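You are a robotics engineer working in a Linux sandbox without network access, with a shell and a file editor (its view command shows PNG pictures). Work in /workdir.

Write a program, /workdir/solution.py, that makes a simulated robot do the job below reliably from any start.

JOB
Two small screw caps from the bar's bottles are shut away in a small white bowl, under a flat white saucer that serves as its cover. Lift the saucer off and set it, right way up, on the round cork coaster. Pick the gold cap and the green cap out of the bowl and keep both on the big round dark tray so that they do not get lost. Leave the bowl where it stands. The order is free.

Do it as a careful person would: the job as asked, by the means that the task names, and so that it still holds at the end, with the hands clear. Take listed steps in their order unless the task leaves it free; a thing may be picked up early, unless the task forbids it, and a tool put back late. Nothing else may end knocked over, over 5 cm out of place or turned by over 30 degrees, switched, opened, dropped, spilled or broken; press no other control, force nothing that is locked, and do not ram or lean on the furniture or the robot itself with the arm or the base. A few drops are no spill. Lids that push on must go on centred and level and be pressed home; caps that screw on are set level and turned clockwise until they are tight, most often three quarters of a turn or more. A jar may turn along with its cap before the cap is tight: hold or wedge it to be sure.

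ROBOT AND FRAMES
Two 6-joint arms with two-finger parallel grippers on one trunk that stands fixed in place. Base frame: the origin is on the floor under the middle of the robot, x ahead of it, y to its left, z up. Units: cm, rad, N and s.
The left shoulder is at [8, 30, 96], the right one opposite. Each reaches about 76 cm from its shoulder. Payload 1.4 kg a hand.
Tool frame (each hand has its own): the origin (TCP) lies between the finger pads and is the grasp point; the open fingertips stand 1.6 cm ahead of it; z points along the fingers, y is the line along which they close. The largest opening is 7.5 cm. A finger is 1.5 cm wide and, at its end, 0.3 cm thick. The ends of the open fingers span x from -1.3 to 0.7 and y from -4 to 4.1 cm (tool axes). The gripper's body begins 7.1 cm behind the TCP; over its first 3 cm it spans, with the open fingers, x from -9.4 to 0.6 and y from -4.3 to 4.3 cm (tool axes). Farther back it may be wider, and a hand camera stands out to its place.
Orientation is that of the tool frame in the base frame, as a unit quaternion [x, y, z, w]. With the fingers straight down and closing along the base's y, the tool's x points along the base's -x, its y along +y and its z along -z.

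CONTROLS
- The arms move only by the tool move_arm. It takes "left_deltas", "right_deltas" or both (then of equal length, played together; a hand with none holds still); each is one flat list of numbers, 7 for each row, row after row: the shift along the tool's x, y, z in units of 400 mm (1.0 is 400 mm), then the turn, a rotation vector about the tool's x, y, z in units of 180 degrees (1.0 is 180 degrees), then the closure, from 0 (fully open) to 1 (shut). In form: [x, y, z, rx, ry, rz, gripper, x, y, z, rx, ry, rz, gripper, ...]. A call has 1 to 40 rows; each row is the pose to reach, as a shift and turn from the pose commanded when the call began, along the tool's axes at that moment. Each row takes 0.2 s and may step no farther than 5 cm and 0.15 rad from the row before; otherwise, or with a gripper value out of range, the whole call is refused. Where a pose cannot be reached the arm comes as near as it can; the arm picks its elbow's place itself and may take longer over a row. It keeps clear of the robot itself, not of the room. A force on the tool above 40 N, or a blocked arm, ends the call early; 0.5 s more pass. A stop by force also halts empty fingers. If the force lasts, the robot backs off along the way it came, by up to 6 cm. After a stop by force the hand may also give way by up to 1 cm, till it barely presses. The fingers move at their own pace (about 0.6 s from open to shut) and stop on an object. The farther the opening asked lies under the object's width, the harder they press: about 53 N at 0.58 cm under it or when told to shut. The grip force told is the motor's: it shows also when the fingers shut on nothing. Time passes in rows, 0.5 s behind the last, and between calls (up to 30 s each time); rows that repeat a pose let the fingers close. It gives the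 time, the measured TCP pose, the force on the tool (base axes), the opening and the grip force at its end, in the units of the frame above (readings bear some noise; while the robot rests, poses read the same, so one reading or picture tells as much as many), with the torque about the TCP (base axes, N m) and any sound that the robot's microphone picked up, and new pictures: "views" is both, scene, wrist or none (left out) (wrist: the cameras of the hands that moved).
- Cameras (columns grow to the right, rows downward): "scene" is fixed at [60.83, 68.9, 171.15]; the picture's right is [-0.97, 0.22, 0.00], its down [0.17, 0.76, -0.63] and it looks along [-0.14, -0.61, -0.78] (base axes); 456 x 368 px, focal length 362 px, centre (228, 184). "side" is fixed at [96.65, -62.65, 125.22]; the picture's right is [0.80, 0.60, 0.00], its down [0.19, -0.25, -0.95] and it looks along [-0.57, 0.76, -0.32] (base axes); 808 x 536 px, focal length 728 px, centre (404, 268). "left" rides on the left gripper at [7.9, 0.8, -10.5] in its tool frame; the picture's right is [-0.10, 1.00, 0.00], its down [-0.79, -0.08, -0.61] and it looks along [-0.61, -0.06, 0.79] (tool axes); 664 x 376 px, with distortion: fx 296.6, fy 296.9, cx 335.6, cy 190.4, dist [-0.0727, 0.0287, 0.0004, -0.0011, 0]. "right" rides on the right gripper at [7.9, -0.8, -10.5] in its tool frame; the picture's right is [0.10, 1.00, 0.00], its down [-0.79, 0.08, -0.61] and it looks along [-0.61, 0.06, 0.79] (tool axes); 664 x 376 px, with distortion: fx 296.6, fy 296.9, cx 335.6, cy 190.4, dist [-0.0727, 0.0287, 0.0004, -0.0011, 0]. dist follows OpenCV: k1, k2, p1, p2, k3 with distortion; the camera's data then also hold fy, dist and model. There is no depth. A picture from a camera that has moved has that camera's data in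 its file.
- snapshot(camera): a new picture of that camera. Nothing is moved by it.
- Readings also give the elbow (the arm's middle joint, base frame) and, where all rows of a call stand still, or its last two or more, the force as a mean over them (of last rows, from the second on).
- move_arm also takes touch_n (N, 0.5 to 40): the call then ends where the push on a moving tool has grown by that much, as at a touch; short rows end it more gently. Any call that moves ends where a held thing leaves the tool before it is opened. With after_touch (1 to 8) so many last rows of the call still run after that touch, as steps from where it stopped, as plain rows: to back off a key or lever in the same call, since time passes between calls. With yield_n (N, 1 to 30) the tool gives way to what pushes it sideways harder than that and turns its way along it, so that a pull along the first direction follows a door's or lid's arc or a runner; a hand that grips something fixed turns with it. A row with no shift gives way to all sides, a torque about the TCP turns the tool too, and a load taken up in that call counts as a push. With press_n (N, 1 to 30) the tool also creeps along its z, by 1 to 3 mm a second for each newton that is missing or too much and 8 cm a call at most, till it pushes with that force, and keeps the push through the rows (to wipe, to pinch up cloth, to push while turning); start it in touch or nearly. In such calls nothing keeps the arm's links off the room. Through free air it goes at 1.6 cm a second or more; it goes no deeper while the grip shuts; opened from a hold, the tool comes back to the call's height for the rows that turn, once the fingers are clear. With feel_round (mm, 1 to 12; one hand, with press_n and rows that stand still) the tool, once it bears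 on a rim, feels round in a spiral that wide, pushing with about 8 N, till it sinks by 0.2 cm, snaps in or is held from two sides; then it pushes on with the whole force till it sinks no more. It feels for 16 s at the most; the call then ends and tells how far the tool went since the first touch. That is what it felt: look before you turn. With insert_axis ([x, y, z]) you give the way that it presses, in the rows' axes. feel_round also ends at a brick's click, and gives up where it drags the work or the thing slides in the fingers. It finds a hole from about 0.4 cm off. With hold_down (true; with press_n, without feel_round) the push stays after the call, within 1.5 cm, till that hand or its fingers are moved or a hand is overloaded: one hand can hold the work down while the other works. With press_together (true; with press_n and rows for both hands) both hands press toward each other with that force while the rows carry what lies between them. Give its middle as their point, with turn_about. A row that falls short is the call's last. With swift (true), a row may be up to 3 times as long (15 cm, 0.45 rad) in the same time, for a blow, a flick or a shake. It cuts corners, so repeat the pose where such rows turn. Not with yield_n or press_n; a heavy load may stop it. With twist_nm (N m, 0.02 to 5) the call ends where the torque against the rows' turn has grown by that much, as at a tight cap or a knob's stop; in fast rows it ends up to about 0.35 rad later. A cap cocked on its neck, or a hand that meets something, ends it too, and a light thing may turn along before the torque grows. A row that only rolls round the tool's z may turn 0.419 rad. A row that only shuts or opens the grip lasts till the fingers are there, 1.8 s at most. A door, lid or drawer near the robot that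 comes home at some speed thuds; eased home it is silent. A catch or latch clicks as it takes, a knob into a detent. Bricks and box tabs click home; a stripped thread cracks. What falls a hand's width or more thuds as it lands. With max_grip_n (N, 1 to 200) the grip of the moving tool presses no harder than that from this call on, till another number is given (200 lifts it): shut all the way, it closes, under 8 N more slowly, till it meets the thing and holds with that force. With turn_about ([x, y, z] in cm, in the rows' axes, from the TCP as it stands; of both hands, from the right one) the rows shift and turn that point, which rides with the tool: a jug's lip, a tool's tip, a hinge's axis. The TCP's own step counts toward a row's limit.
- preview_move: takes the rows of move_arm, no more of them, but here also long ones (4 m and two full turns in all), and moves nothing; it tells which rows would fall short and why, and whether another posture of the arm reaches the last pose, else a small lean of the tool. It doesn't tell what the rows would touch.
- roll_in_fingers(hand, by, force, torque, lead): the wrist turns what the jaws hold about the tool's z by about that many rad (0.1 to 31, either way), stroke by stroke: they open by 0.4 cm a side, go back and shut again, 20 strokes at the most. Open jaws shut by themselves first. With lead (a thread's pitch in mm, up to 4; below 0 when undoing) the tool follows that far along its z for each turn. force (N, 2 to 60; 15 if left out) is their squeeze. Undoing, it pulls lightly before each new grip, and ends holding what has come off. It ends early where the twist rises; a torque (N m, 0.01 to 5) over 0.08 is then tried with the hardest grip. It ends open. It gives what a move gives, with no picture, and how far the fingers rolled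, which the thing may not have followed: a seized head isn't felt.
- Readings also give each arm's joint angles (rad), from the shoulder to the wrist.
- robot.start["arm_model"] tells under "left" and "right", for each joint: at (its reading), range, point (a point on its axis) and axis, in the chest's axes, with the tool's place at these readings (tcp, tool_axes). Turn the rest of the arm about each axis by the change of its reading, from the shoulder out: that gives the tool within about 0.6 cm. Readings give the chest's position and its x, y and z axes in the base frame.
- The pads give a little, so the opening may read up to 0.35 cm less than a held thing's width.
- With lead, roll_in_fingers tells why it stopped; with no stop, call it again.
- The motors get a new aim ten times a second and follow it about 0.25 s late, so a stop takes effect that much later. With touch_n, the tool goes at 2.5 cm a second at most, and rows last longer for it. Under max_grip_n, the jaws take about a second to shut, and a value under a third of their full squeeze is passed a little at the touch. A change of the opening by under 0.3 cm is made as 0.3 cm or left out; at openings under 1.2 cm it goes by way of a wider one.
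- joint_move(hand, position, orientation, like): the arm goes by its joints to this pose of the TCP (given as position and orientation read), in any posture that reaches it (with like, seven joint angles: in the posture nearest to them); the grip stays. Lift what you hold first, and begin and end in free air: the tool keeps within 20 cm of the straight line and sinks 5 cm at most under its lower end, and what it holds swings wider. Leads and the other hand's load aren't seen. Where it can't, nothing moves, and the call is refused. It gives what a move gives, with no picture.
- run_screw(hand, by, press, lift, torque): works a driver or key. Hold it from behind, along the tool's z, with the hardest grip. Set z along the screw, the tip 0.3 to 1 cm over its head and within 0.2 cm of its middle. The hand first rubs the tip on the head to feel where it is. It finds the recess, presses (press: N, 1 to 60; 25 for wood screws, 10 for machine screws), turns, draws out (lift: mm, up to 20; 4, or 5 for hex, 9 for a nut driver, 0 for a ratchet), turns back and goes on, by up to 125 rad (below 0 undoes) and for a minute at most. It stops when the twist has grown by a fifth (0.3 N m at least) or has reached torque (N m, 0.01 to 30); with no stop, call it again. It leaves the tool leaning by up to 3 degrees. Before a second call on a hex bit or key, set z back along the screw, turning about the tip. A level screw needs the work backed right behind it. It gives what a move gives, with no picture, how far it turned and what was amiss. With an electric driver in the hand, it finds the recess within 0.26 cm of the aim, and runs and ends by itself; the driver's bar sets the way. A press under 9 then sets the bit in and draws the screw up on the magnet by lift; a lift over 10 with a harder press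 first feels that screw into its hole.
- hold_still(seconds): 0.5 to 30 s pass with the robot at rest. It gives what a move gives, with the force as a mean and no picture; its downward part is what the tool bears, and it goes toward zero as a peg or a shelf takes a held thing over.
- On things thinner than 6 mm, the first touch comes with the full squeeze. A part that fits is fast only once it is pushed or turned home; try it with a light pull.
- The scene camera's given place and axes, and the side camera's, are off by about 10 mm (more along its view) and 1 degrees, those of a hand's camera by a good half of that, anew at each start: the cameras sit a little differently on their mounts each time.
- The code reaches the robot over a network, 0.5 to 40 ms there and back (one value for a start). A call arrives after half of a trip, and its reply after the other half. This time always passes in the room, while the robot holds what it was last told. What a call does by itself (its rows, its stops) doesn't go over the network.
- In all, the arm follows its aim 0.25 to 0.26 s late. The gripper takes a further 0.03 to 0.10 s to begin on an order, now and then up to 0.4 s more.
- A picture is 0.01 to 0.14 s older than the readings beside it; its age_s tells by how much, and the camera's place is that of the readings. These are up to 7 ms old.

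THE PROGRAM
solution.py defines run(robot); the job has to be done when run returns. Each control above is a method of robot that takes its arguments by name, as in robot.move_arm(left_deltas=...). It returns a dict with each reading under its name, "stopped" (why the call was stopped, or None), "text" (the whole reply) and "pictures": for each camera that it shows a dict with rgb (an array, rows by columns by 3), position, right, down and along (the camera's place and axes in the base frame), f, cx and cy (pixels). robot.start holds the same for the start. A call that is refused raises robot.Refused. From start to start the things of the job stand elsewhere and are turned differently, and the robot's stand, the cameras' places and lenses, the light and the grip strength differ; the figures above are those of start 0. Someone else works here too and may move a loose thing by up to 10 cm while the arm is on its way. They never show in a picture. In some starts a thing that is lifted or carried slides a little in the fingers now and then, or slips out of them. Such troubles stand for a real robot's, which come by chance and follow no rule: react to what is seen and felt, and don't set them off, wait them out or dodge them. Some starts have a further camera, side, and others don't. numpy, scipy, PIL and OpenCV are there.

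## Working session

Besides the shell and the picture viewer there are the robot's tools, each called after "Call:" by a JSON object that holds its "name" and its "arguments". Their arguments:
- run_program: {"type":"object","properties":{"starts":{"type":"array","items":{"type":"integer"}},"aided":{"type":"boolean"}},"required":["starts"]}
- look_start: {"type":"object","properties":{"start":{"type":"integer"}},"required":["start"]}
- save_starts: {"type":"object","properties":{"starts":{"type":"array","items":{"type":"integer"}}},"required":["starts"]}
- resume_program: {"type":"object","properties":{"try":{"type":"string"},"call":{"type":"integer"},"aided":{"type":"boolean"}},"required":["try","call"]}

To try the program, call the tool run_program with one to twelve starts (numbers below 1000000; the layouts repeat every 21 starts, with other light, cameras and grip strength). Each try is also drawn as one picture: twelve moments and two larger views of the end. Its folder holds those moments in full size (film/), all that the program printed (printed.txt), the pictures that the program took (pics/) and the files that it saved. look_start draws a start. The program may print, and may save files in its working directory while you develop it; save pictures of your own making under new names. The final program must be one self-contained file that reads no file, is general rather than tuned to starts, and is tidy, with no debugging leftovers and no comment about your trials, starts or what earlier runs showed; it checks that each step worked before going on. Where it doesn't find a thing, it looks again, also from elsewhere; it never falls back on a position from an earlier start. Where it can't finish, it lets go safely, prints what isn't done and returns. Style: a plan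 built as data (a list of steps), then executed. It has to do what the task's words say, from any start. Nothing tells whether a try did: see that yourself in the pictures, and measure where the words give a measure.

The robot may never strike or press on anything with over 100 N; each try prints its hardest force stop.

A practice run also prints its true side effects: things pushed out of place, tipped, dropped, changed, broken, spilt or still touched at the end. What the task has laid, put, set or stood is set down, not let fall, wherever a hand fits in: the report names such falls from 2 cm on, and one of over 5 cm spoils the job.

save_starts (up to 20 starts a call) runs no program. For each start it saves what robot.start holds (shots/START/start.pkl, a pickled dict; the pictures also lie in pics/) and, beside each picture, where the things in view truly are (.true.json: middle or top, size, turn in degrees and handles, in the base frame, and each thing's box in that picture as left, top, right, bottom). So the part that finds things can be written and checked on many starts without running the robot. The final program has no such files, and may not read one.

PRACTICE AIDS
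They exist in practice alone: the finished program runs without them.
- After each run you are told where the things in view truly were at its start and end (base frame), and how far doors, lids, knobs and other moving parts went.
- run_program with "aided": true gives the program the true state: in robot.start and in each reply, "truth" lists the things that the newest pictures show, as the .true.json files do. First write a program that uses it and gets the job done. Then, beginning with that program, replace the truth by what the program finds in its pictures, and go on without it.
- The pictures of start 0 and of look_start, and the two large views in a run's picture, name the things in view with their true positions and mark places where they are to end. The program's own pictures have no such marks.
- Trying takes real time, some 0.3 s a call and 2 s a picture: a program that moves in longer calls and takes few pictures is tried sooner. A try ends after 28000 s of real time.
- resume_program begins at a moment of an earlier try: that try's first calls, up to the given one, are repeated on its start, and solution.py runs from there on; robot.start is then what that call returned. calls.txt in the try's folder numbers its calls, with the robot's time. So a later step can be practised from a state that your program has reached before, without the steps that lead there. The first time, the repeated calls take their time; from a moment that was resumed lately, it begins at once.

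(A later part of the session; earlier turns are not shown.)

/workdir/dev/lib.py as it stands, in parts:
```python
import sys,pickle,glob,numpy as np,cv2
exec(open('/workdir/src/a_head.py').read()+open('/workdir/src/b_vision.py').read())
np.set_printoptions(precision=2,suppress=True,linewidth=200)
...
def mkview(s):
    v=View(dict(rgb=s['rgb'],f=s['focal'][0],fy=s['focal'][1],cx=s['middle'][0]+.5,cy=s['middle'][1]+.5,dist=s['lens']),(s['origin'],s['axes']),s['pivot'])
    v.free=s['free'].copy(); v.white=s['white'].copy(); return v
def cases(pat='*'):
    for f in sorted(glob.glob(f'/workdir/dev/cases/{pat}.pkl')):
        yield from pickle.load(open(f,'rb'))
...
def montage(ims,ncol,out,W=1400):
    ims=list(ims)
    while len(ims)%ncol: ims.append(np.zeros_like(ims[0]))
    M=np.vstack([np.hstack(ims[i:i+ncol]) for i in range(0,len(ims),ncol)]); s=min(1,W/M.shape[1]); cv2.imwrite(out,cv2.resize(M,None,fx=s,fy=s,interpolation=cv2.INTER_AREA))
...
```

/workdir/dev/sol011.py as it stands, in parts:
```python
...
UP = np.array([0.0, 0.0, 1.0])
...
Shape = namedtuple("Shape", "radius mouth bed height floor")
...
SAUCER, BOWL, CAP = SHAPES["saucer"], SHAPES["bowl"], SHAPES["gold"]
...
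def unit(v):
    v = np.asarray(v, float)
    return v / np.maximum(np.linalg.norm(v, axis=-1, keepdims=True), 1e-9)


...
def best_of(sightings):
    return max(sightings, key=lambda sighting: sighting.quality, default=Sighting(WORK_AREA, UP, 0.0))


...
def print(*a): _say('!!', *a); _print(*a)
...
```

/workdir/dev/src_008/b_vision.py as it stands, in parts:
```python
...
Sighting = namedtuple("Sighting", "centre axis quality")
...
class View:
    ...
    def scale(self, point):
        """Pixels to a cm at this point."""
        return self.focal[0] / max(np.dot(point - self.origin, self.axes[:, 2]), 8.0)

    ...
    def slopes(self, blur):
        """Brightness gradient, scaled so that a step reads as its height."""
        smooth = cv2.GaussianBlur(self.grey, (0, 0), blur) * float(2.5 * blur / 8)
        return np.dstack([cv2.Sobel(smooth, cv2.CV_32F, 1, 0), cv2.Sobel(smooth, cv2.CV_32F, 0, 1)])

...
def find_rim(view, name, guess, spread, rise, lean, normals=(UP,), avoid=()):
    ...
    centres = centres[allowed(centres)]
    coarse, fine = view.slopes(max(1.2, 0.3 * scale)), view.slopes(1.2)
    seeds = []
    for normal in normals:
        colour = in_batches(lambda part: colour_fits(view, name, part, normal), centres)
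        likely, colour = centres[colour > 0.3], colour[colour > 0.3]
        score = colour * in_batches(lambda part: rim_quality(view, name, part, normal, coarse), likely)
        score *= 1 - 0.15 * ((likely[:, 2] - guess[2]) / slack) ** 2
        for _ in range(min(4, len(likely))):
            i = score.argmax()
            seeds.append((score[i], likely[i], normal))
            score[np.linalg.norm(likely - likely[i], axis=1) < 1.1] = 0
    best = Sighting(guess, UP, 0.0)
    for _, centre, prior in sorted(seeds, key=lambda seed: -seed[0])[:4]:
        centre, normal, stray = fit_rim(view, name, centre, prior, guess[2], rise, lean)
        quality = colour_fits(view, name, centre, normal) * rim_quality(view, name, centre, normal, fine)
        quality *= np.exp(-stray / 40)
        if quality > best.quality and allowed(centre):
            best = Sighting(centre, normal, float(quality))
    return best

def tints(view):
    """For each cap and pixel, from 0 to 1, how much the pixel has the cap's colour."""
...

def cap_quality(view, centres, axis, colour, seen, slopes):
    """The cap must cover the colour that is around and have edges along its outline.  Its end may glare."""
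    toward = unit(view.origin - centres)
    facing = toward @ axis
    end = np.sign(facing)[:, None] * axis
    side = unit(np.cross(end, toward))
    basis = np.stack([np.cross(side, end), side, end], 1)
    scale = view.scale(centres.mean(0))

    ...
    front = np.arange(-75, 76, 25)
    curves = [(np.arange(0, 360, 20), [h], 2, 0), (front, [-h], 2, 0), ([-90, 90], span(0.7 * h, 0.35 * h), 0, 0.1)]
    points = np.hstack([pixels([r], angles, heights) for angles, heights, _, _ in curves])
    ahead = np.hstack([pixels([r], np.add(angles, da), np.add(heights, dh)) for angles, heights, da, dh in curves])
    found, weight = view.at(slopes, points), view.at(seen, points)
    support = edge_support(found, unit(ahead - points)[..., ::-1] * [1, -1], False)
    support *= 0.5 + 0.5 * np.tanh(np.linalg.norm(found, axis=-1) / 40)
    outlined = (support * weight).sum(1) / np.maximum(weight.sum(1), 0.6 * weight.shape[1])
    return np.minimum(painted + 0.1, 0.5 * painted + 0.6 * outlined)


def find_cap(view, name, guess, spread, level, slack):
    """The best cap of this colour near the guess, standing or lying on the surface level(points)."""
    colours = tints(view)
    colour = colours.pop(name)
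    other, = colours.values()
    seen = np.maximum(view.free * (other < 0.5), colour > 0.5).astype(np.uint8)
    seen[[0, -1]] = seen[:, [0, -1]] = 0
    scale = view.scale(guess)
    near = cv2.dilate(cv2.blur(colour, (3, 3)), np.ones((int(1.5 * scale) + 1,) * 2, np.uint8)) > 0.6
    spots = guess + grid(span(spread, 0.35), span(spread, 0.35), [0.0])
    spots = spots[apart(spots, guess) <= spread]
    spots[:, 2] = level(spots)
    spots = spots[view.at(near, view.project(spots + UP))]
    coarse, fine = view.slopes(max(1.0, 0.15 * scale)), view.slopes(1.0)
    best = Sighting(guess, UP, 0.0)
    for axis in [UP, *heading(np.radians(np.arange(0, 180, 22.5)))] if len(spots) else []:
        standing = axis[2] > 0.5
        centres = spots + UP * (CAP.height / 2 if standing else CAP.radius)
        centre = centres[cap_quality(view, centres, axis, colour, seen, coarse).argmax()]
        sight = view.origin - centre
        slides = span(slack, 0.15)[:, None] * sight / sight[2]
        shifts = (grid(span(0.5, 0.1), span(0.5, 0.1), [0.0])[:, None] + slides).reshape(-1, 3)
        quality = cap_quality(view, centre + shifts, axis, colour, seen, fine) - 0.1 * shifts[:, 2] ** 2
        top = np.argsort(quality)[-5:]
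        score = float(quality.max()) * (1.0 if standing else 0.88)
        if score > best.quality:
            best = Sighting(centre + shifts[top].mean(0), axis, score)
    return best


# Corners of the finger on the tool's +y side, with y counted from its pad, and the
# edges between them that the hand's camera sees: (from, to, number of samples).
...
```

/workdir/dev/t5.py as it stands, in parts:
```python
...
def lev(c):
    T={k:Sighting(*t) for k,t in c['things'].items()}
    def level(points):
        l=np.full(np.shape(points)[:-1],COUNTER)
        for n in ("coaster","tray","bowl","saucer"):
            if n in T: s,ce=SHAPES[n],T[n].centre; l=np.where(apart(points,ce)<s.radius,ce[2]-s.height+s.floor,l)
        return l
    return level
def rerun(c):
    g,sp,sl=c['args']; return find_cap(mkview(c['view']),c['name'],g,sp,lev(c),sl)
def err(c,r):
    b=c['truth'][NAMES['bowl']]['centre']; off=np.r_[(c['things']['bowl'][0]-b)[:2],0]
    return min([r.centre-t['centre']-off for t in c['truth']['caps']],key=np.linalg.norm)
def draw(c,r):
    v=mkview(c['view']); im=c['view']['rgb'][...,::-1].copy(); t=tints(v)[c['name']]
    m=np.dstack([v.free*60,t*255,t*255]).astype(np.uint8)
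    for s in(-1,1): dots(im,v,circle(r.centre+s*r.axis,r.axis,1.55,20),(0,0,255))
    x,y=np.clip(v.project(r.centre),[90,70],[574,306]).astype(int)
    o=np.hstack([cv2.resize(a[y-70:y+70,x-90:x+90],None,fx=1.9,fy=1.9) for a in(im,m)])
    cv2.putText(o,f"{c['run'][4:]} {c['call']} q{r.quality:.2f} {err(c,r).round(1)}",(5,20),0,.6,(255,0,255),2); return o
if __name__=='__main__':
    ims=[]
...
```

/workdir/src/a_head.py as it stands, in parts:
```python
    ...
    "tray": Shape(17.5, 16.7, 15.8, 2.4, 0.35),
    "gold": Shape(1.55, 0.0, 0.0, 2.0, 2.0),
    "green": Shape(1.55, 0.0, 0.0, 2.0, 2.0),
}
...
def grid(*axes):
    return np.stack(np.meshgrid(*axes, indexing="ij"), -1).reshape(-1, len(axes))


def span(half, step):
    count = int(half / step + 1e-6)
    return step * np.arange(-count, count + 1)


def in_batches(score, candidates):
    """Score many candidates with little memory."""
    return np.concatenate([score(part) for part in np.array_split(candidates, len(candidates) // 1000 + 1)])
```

View /workdir/pics/m.png

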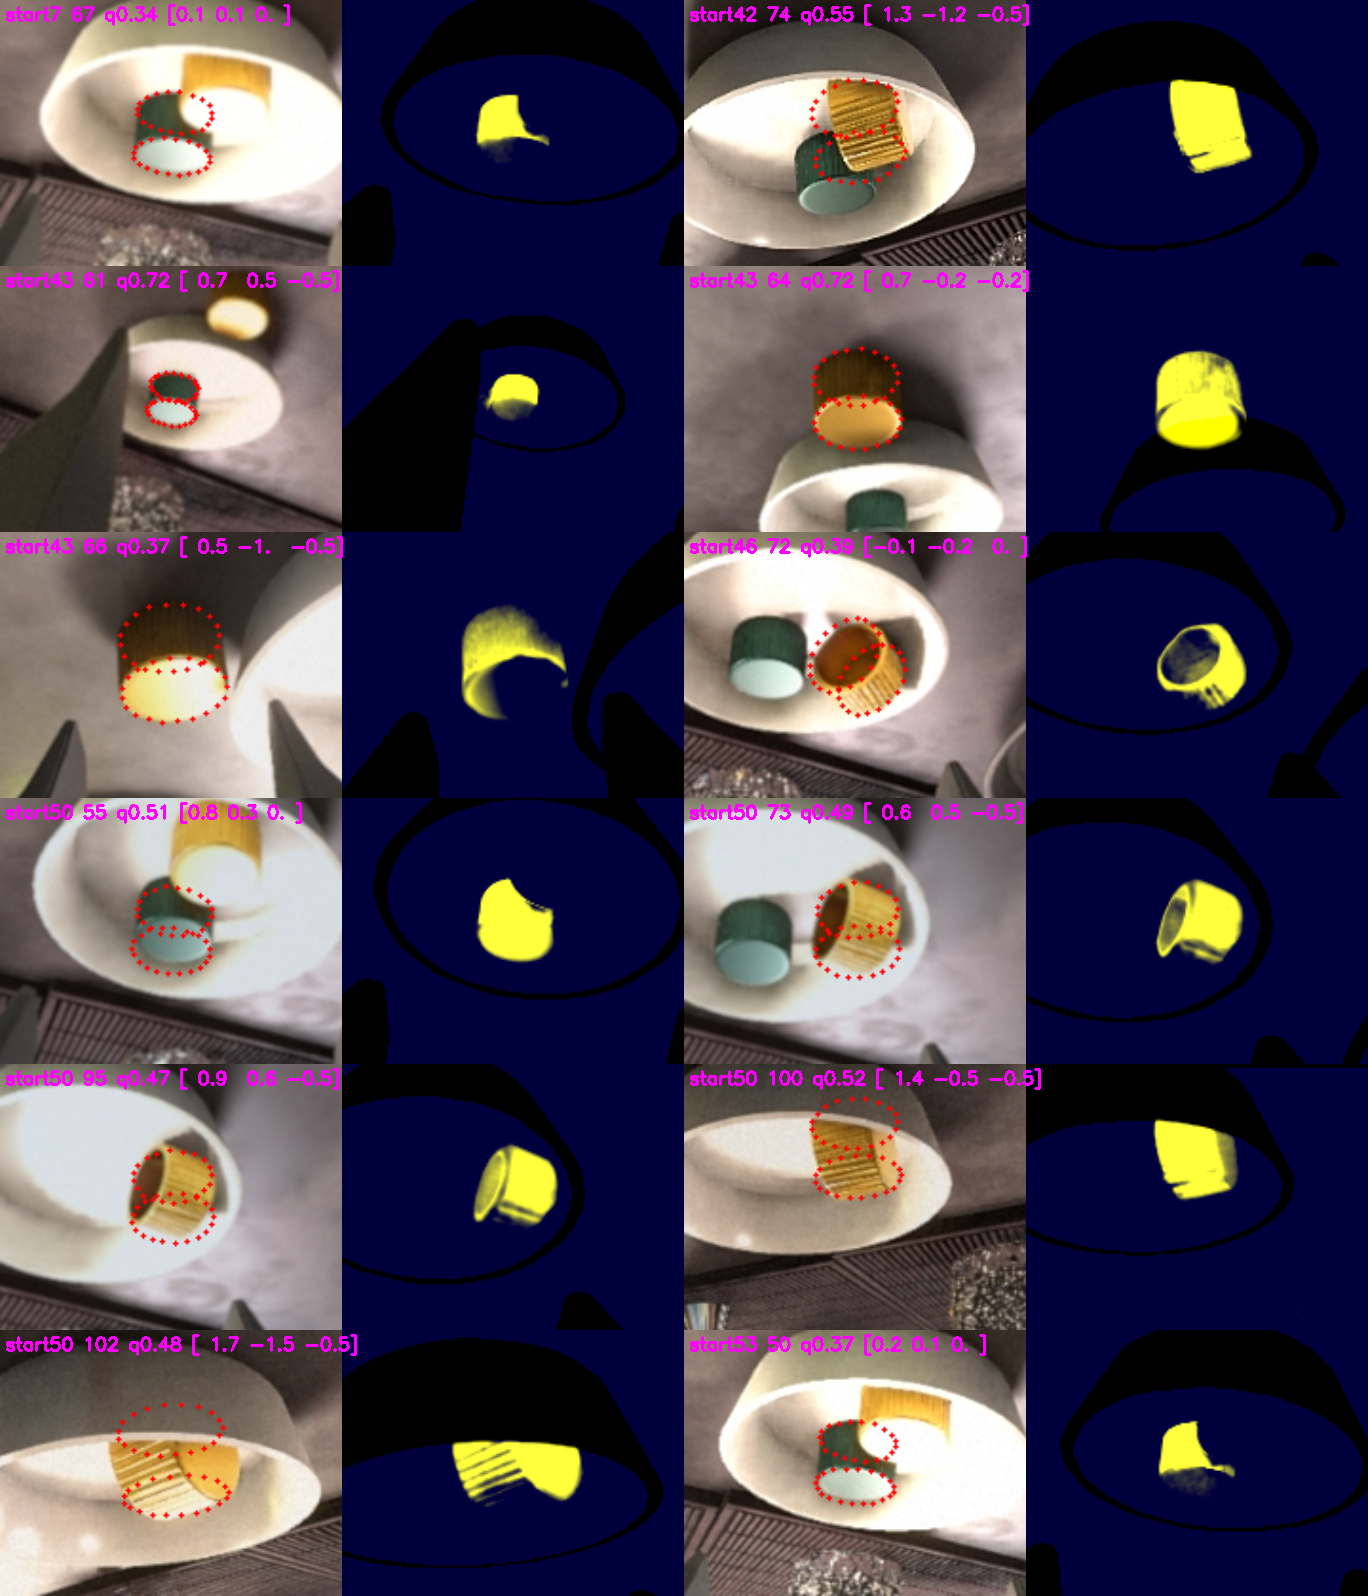

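```bash
cd /workdir; cat > dev/t6.py <<'E'
import re
src=open('/workdir/dev/t5.py').read().split("if __name__")[0]; exec(src)
v=open('/workdir/src/b_vision.py').read(); f=v[v.index('def find_cap'):v.index('# Corners of the finger')]
f=f.replace('def find_cap','def find_all').replace('best = Sighting(guess, UP, 0.0)','best = []').replace('(1.0 if standing else 0.88)','1').replace('if score > best.quality:','if 1:').replace('best = Sighting(centre + shifts[top].mean(0), axis, score)','best.append(Sighting(centre + shifts[top].mean(0), axis, score))')
exec(f)
from multiprocessing import Pool
C=[c for c in cases() if c['kind']=='cap' and c['out'][2]>.3 and not (c['run']=='011_start53' and c['call']>100)]
def g(c):
    gs,sp,sl=c['args']; A=find_all(mkview(c['view']),c['name'],gs,sp,lev(c),sl)
    s=A[0]; l=max(A[1:],key=lambda a:a.quality)
    t=min(c['truth']['caps'],key=lambda t:np.linalg.norm(np.array(t['centre'])-c['out'][0]))
    return c['run'],c['call'],c['name'],t['tilt'],s.quality,l.quality,err(c,s),err(c,l),sl,t['size']
if len(sys.argv)>1: CAP=Shape(float(sys.argv[1]),0,0,float(sys.argv[2]),2)
with Pool(2) as p: R=p.map(g,C)
ly=[r for r in R if 45<r[3]<135]; st=[r for r in R if not 45<r[3]<135]
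print(len(ly),len(st),R[0][-1])
for r in ly: print(r[0],r[1],r[2],r[3],'%.2f %.2f ratio %.2f'%(r[4],r[5],r[5]/r[4]),r[6],r[7])
print('standing ratios top',np.sort([r[5]/r[4] for r in st])[-14:])
print('standing, slack z err',np.mean([r[6][2] for r in st if r[8]>0]).round(2),'q',np.mean([r[4] for r in st]).round(3),'xy err noslack',np.percentile([np.linalg.norm(r[6][:2]) for r in st if r[8]==0],[50,90,100]))
E
export OMP_NUM_THREADS=1; time python3 dev/t6.py; python3 dev/t6.py 1.5 2.0 | tail -2
```

```text
14 295 [3.1, 3.1, 2.0]
011_start42 74 gold 90 0.55 0.62 ratio 1.14 [ 1.34 -1.21 -0.5 ] [ 0.07 -0.04  0.05]
011_start42 96 gold 90 0.55 0.61 ratio 1.10 [ 0.44 -0.04 -0.5 ] [ 0.09 -0.02  0.05]
011_start42 98 gold 90 0.60 0.73 ratio 1.22 [ 0.89  0.41 -0.5 ] [-0.07 -0.02  0.05]
011_start42 100 gold 90 0.59 0.74 ratio 1.25 [ 1.55  0.37 -0.5 ] [ 0.01 -0.04  0.05]
011_start42 114 gold 90 0.57 0.66 ratio 1.17 [ 4.12 30.44 -0.47] [ 3.59 29.91  0.02]
011_start46 72 gold 90 0.26 0.45 ratio 1.74 [ 0.56  0.41 -0.5 ] [-0.09 -0.16  0.05]
011_start46 98 gold 90 0.32 0.50 ratio 1.55 [ 0.57  0.49 -0.5 ] [ 0.03 -0.16  0.05]
011_start46 103 gold 90 0.58 0.68 ratio 1.18 [ 1.18 -0.16 -0.5 ] [-0.07 -0.08  0.05]
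011_start46 105 gold 90 0.57 0.65 ratio 1.15 [ 1.55 -0.45 -0.5 ] [ 0.03 -0.16  0.05]
011_start50 73 gold 90 0.49 0.52 ratio 1.07 [ 0.64  0.53 -0.5 ] [-0.03 -0.06  0.05]
011_start50 95 gold 90 0.47 0.49 ratio 1.05 [ 0.86  0.65 -0.5 ] [-0.02 -0.08  0.05]
011_start50 100 gold 90 0.52 0.59 ratio 1.12 [ 1.43 -0.54 -0.5 ] [ 0.28 -0.05  0.05]
011_start50 102 gold 90 0.48 0.36 ratio 0.75 [ 1.66 -1.5  -0.5 ] [-0.09  0.17  0.05]
011_start50 117 gold 90 0.43 0.59 ratio 1.36 [ 0.48 -0.38 -0.88] [-0.16  0.11 -0.36]
standing ratios top [0.98 0.98 0.98 0.99 1.   1.   1.01 1.02 1.02 1.04 1.05 1.07 1.21 1.21]
standing, slack z err -0.39 q 0.658 xy err noslack [0.21 0.33 1.44]
standing ratios top [0.98 1.   1.   1.01 1.01 1.04 1.04 1.06 1.09 1.1  1.1  1.19 1.24 1.25]
standing, slack z err -0.28 q 0.677 xy err noslack [0.16 0.25 1.45]
real	0m15.309s
user	0m25.315s
sys	0m2.070s
```

```bash
cd /workdir; export OMP_NUM_THREADS=1; cat >> dev/t6.py <<'E'
for r in st:
    if r[5]/r[4]>1.0: print(r[0],r[1],r[2],r[3],'%.2f %.2f ratio %.2f'%(r[4],r[5],r[5]/r[4]),r[6],r[7])
E
python3 dev/t6.py | tail -10; for a in "1.55 1.9" "1.5 1.9" "1.52 1.95"; do echo $a; python3 dev/t6.py $a | grep "^standing"; done
```

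```text
standing, slack z err -0.39 q 0.658 xy err noslack [0.21 0.33 1.44]
007_start2 66 green 0 0.50 0.60 ratio 1.21 [ 1.09  0.3  -0.2 ] [-0.49  0.06 -0.01]
008_start0 69 green 0 0.55 0.55 ratio 1.00 [-0.45  1.04 -0.56] [-1.21  1.04  0.08]
008_start1 67 green 0 0.55 0.57 ratio 1.04 [-0.01  1.95 -0.56] [-0.72  1.92 -0.1 ]
008_start11 74 green 0 0.49 0.50 ratio 1.02 [ 1.27  0.6  -0.29] [0.1  1.74 0.2 ]
008_start14 35 gold 0 0.48 0.58 ratio 1.21 [-1.26 -0.56  0.  ] [-1.22  0.39  0.55]
009_start21 88 green 0 0.52 0.54 ratio 1.05 [-0.31  0.79 -0.62] [-1.27  0.92  0.08]
011_start50 117 green 0 0.61 0.62 ratio 1.02 [-0.45  0.16 -0.35] [-0.76  0.43 -0.04]
011_start53 70 gold 0 0.54 0.58 ratio 1.07 [1.44 0.   0.  ] [-1.2   0.04  0.55]
011_start53 96 green 0 0.66 0.67 ratio 1.01 [ 0.78  0.33 -0.39] [0.15 0.01 0.13]
1.55 1.9
standing ratios top [0.97 0.98 0.99 1.   1.   1.   1.01 1.05 1.06 1.06 1.07 1.09 1.21 1.23]
standing, slack z err -0.37 q 0.67 xy err noslack [0.28 0.41 1.46]
1.5 1.9
standing ratios top [0.98 0.98 1.   1.   1.01 1.01 1.03 1.05 1.05 1.11 1.14 1.15 1.15 1.27]
standing, slack z err -0.22 q 0.681 xy err noslack [0.25 0.4  1.9 ]
1.52 1.95
standing ratios top [0.97 0.98 0.98 0.99 0.99 1.   1.01 1.02 1.04 1.05 1.07 1.11 1.21 1.24]
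standing, slack z err -0.3 q 0.678 xy err noslack [0.22 0.34 1.88]
```

```bash
cd /workdir; export OMP_NUM_THREADS=1; cat > dev/t7.py <<'E'
exec(open('/workdir/dev/t5.py').read().split("if __name__")[0])
W={('007_start2',66),('008_start0',69),('008_start1',67),('008_start11',74),('008_start14',35),('009_start21',88),('011_start53',70),('011_start50',55)}
ims=[]
for c in cases():
    if c['kind']=='cap' and (c['run'],c['call']) in W and c['name']==('gold' if c['call'] in(35,70) else 'green'): ims.append(draw(c,rerun(c)))
montage(ims,2,'/workdir/pics/m.png')
E
python3 dev/t7.py
```

```text
(no output)
```

View /workdir/pics/m.png

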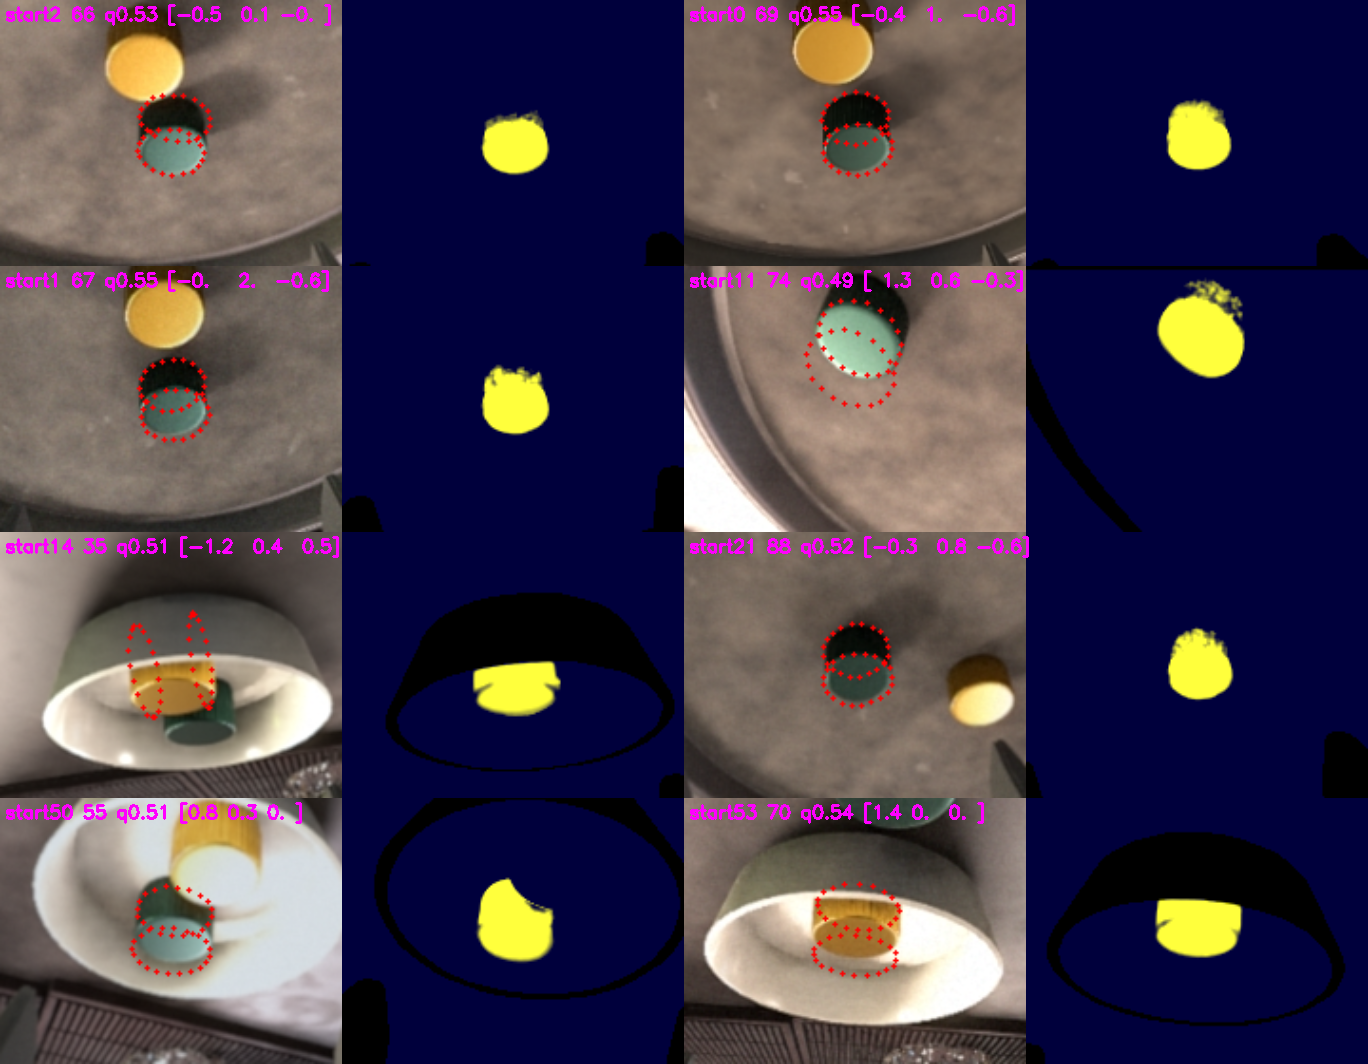

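```bash
cd /workdir; export OMP_NUM_THREADS=1; cat > dev/t8.py <<'E'
exec(open('/workdir/dev/t5.py').read().split("if __name__")[0])
v=open('/workdir/src/b_vision.py').read(); f=v[v.index('def cap_quality'):v.index('def find_cap')]
exec(f.replace('def cap_quality','def parts').replace('return np.minimum(painted + 0.1, 0.5 * painted + 0.6 * outlined)','return np.c_[painted,outlined,covered,bare,around]'))
W={('008_start14',35,'gold'),('011_start53',70,'gold'),('011_start50',55,'green'),('008_start11',74,'green'),('009_start7',67,'green')}
for c in cases():
    if c['kind']=='cap' and (c['run'],c['call'],c['name']) in W:
        view=mkview(c['view']); r=rerun(c); T=r.centre-err(c,r); cs=tints(view); col=cs.pop(c['name']); o,=cs.values()
        seen=np.maximum(view.free*(o<.5),col>.5).astype(np.uint8); fine=view.slopes(1.0)
        d=unit((T-view.origin)*[1,1,0]); P=T+np.outer(np.arange(-.6,1.9,.3),d)
        print(c['run'],c['call'],r.quality); print(np.c_[np.arange(-.6,1.9,.3),parts(view,P,UP,col,seen,fine),cap_quality(view,P,UP,col,seen,fine),cap_quality(view,P,UP,col,seen,view.slopes(max(1,.15*view.scale(T))))])
E
python3 dev/t8.py
```

```text
008_start11 74 0.4927738227564086
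[[-0.6   0.25  0.02  3.71  1.77  7.7   0.14  0.14]
 [-0.3   0.22  0.    3.62  2.02  7.34  0.11  0.11]
 [ 0.    0.24  0.01  3.64  1.95  7.15  0.13  0.13]
 [ 0.3   0.24  0.01  3.48  1.8   7.06  0.13  0.13]
 [ 0.6   0.18  0.02  2.99  1.68  7.06  0.1   0.11]
 [ 0.9   0.16  0.02  2.75  1.63  7.03  0.09  0.1 ]
 [ 1.2   0.07  0.03  2.21  1.71  6.96  0.05  0.06]
 [ 1.5  -0.    0.03  1.9   1.9   6.76  0.02  0.02]
 [ 1.8  -0.14  0.04  1.46  2.35  6.61 -0.04 -0.04]]
008_start14 35 0.5116752413076538
[[-0.6   0.67  0.09  3.73  0.43  4.96  0.39  0.45]
 [-0.3   0.85  0.26  4.44  0.21  4.96  0.58  0.56]
 [ 0.    0.91  0.3   4.57  0.07  4.96  0.63  0.58]
 [ 0.3   0.97  0.11  5.02  0.2   4.96  0.55  0.53]
 [ 0.6   0.92  0.14  4.83  0.25  4.96  0.55  0.51]
 [ 0.9   0.81  0.11  4.6   0.58  4.96  0.47  0.47]
 [ 1.2   0.98  0.09  5.1   0.23  4.96  0.54  0.55]
 [ 1.5   0.91  0.09  4.81  0.28  4.96  0.51  0.51]
 [ 1.8   0.96  0.01  5.18  0.4   4.96  0.49  0.52]]
009_start7 67 0.33843166140307707
[[-0.6  -0.16  0.08  2.68  3.21  3.28 -0.06 -0.06]
 [-0.3   0.05  0.2   2.92  2.76  3.28  0.15  0.15]
 [ 0.    0.09  0.25  2.89  2.6   3.28  0.19  0.19]
 [ 0.3   0.23  0.28  3.08  2.31  3.28  0.28  0.28]
 [ 0.6   0.02  0.16  2.78  2.71  3.28  0.1   0.12]
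 [ 0.9   0.1   0.11  2.84  2.52  3.28  0.12  0.13]
 [ 1.2  -0.24  0.11  2.34  3.14  3.28 -0.14 -0.14]
 [ 1.5  -0.26  0.11  2.31  3.18  3.28 -0.16 -0.16]
 [ 1.8  -0.45  0.07  1.96  3.43  3.28 -0.35 -0.35]]
011_start50 55 0.5075339777719481
[[-0.6   0.31  0.09  5.82  3.58  7.14  0.21  0.22]
 [-0.3   0.41  0.11  6.16  3.2   7.14  0.27  0.28]
 [ 0.    0.55  0.22  6.46  2.51  7.14  0.41  0.42]
 [ 0.3   0.69  0.24  6.68  1.77  7.14  0.49  0.5 ]
 [ 0.6   0.74  0.16  6.63  1.37  7.14  0.47  0.49]
 [ 0.9   0.78  0.14  6.47  0.9   7.14  0.47  0.49]
 [ 1.2   0.83  0.13  6.42  0.47  7.14  0.49  0.5 ]
 [ 1.5   0.8   0.12  6.12  0.41  7.14  0.47  0.48]
 [ 1.8   0.75  0.06  5.73  0.36  7.14  0.41  0.44]]
011_start53 70 0.5368909364939717
[[-0.6   0.73  0.2   4.18  0.25  5.37  0.49  0.5 ]
 [-0.3   0.85  0.32  4.8   0.21  5.37  0.62  0.6 ]
 [ 0.    0.9   0.33  4.85  0.02  5.37  0.64  0.62]
 [ 0.3   0.99  0.25  5.34  0.03  5.37  0.65  0.63]
 [ 0.6   0.9   0.21  5.03  0.19  5.37  0.57  0.59]
 [ 0.9   0.99  0.18  5.42  0.08  5.37  0.61  0.61]
 [ 1.2   0.91  0.12  5.13  0.26  5.37  0.53  0.55]
 [ 1.5   0.99  0.14  5.6   0.27  5.37  0.58  0.61]
 [ 1.8   0.91  0.11  5.3   0.41  5.37  0.52  0.58]]
```

```bash
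cd /workdir; export OMP_NUM_THREADS=1; python3 - <<'E'
def edit(p,pairs):
    s=open(p).read()
    for a,b in pairs:
        assert s.count(a)==1,(s.count(a),a); s=s.replace(a,b)
    open(p,'w').write(s)
edit('src/a_head.py',[('"gold": Shape(1.55,','"gold": Shape(1.5,'),('"green": Shape(1.55,','"green": Shape(1.5,'),
('''len(candidates) // 1000 + 1)])
''','''len(candidates) // 1000 + 1)])


def peaks(score, points, count, gap):
    """Indices of the best points that lie at least this gap from each other."""
    chosen, left = [], np.argsort(-score)
    while len(left) and len(chosen) < count:
        chosen.append(left[0])
        left = left[np.linalg.norm(points[left] - points[left[0]], axis=1) >= gap]
    return chosen
''')])
edit('src/b_vision.py',[('''        for _ in range(min(4, len(likely))):
            i = score.argmax()
            seeds.append((score[i], likely[i], normal))
            score[np.linalg.norm(likely - likely[i], axis=1) < 1.1] = 0
''','''        seeds += [(score[i], likely[i], normal) for i in peaks(score, likely, 4, 1.1)]
'''),
('''        centre = centres[cap_quality(view, centres, axis, colour, seen, coarse).argmax()]
        sight = view.origin - centre
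        slides = span(slack, 0.15)[:, None] * sight / sight[2]
        shifts = (grid(span(0.5, 0.1), span(0.5, 0.1), [0.0])[:, None] + slides).reshape(-1, 3)
        quality = cap_quality(view, centre + shifts, axis, colour, seen, fine) - 0.1 * shifts[:, 2] ** 2
        top = np.argsort(quality)[-5:]
        score = float(quality.max()) * (1.0 if standing else 0.88)
        if score > best.quality:
            best = Sighting(centre + shifts[top].mean(0), axis, score)
''','''        for centre in centres[peaks(cap_quality(view, centres, axis, colour, seen, coarse), centres, 3, 0.8)]:
            sight = view.origin - centre
            slides = span(slack, 0.2)[:, None] * sight / sight[2]
            shifts = (grid(span(0.5, 0.1), span(0.5, 0.1), [0.0])[:, None] + slides).reshape(-1, 3)
            quality = cap_quality(view, centre + shifts, axis, colour, seen, fine) - 0.3 * shifts[:, 2] ** 2
            score = float(quality.max()) * (1.0 if standing else 0.94)
            if score > best.quality:
                best = Sighting(centre + shifts[np.argsort(quality)[-5:]].mean(0), axis, score)
''')])
s=open('dev/t6.py').read().replace("'(1.0 if standing else 0.88)'","'(1.0 if standing else 0.94)'").replace("best = Sighting(centre + shifts[top].mean(0), axis, score)','best.append(Sighting(centre + shifts[top].mean(0), axis, score))","best = Sighting(centre + shifts[np.argsort(quality)[-5:]].mean(0), axis, score)','best.append(Sighting(centre + shifts[np.argsort(quality)[-5:]].mean(0), axis, score))").replace("s=A[0]; l=max(A[1:],key=lambda a:a.quality)","s=best_of([a for a in A if a.axis[2]>.5]); l=best_of([a for a in A if a.axis[2]<.5])").replace("def g(c):","best_of=lambda A:max(A,key=lambda a:a.quality)\ndef g(c):")
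open('dev/t6.py','w').write(s)
E
time python3 dev/t6.py
```

```text
14 295 [3.1, 3.1, 2.0]
011_start42 74 gold 90 0.54 0.64 ratio 1.18 [ 0.7  -0.32 -0.5 ] [ 0.19 -0.24  0.  ]
011_start42 96 gold 90 0.53 0.63 ratio 1.17 [ 0.64 -0.24 -0.5 ] [ 0.23 -0.06  0.  ]
011_start42 98 gold 90 0.58 0.73 ratio 1.25 [ 1.03  0.35 -0.5 ] [ 0.13 -0.02  0.  ]
011_start42 100 gold 90 0.59 0.74 ratio 1.26 [ 1.55  0.33 -0.5 ] [ 0.21 -0.04  0.  ]
011_start42 114 gold 90 0.57 0.67 ratio 1.17 [ 3.87 30.41 -0.21] [ 3.23 29.88  0.33]
011_start46 72 gold 90 0.27 0.52 ratio 1.97 [ 0.4   0.45 -0.5 ] [-0.28 -0.11  0.  ]
011_start46 98 gold 90 0.34 0.54 ratio 1.58 [ 0.49  0.51 -0.5 ] [0.15 0.04 0.  ]
011_start46 103 gold 90 0.58 0.71 ratio 1.21 [ 1.   -0.16 -0.5 ] [ 0.13 -0.16  0.  ]
011_start46 105 gold 90 0.58 0.71 ratio 1.23 [ 1.49 -0.49 -0.5 ] [ 0.31 -0.28  0.  ]
011_start50 73 gold 90 0.51 0.57 ratio 1.12 [ 0.52  0.43 -0.5 ] [ 0.03 -0.04  0.  ]
011_start50 95 gold 90 0.47 0.60 ratio 1.29 [ 0.78  0.57 -0.5 ] [ 0.02 -0.02  0.  ]
011_start50 100 gold 90 0.53 0.64 ratio 1.20 [ 1.51 -0.66 -0.5 ] [ 0.45 -0.13  0.  ]
011_start50 102 gold 90 0.54 0.40 ratio 0.74 [ 0.35 -0.43 -0.5 ] [-0.04  0.09  0.  ]
011_start50 117 gold 90 0.43 0.55 ratio 1.26 [ 0.28 -0.14 -0.63] [-0.39  0.18 -0.09]
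standing ratios top [0.96 0.96 0.97 0.97 0.97 0.98 1.   1.01 1.02 1.02 1.03 1.07 1.1  1.17]
standing, slack z err -0.17 q 0.677 xy err noslack [0.16 0.24 0.41]
007_start2 66 green 0 0.50 0.59 ratio 1.17 [ 0.17  0.08 -0.17] [-0.66  0.03  0.25]
008_start1 67 green 0 0.56 0.62 ratio 1.10 [-0.42  1.89 -0.17] [-0.94  1.84  0.13]
008_start11 74 green 0 0.48 0.51 ratio 1.07 [ 0.44  1.36 -0.17] [0.03 1.68 0.25]
008_start7 72 gold 0 0.59 0.60 ratio 1.02 [-1.04  3.17 -0.13] [-1.72  2.36  0.25]
009_start21 88 green 0 0.53 0.55 ratio 1.03 [-0.6   0.89 -0.25] [-1.49  0.91  0.29]
009_start7 108 green 0 0.53 0.53 ratio 1.01 [ 0.12  1.06 -0.17] [-0.25  1.35  0.21]
011_start50 117 green 0 0.62 0.64 ratio 1.02 [-0.62  0.3  -0.17] [-1.02  0.68  0.37]
real	0m24.876s
user	0m47.006s
sys	0m1.362s
```

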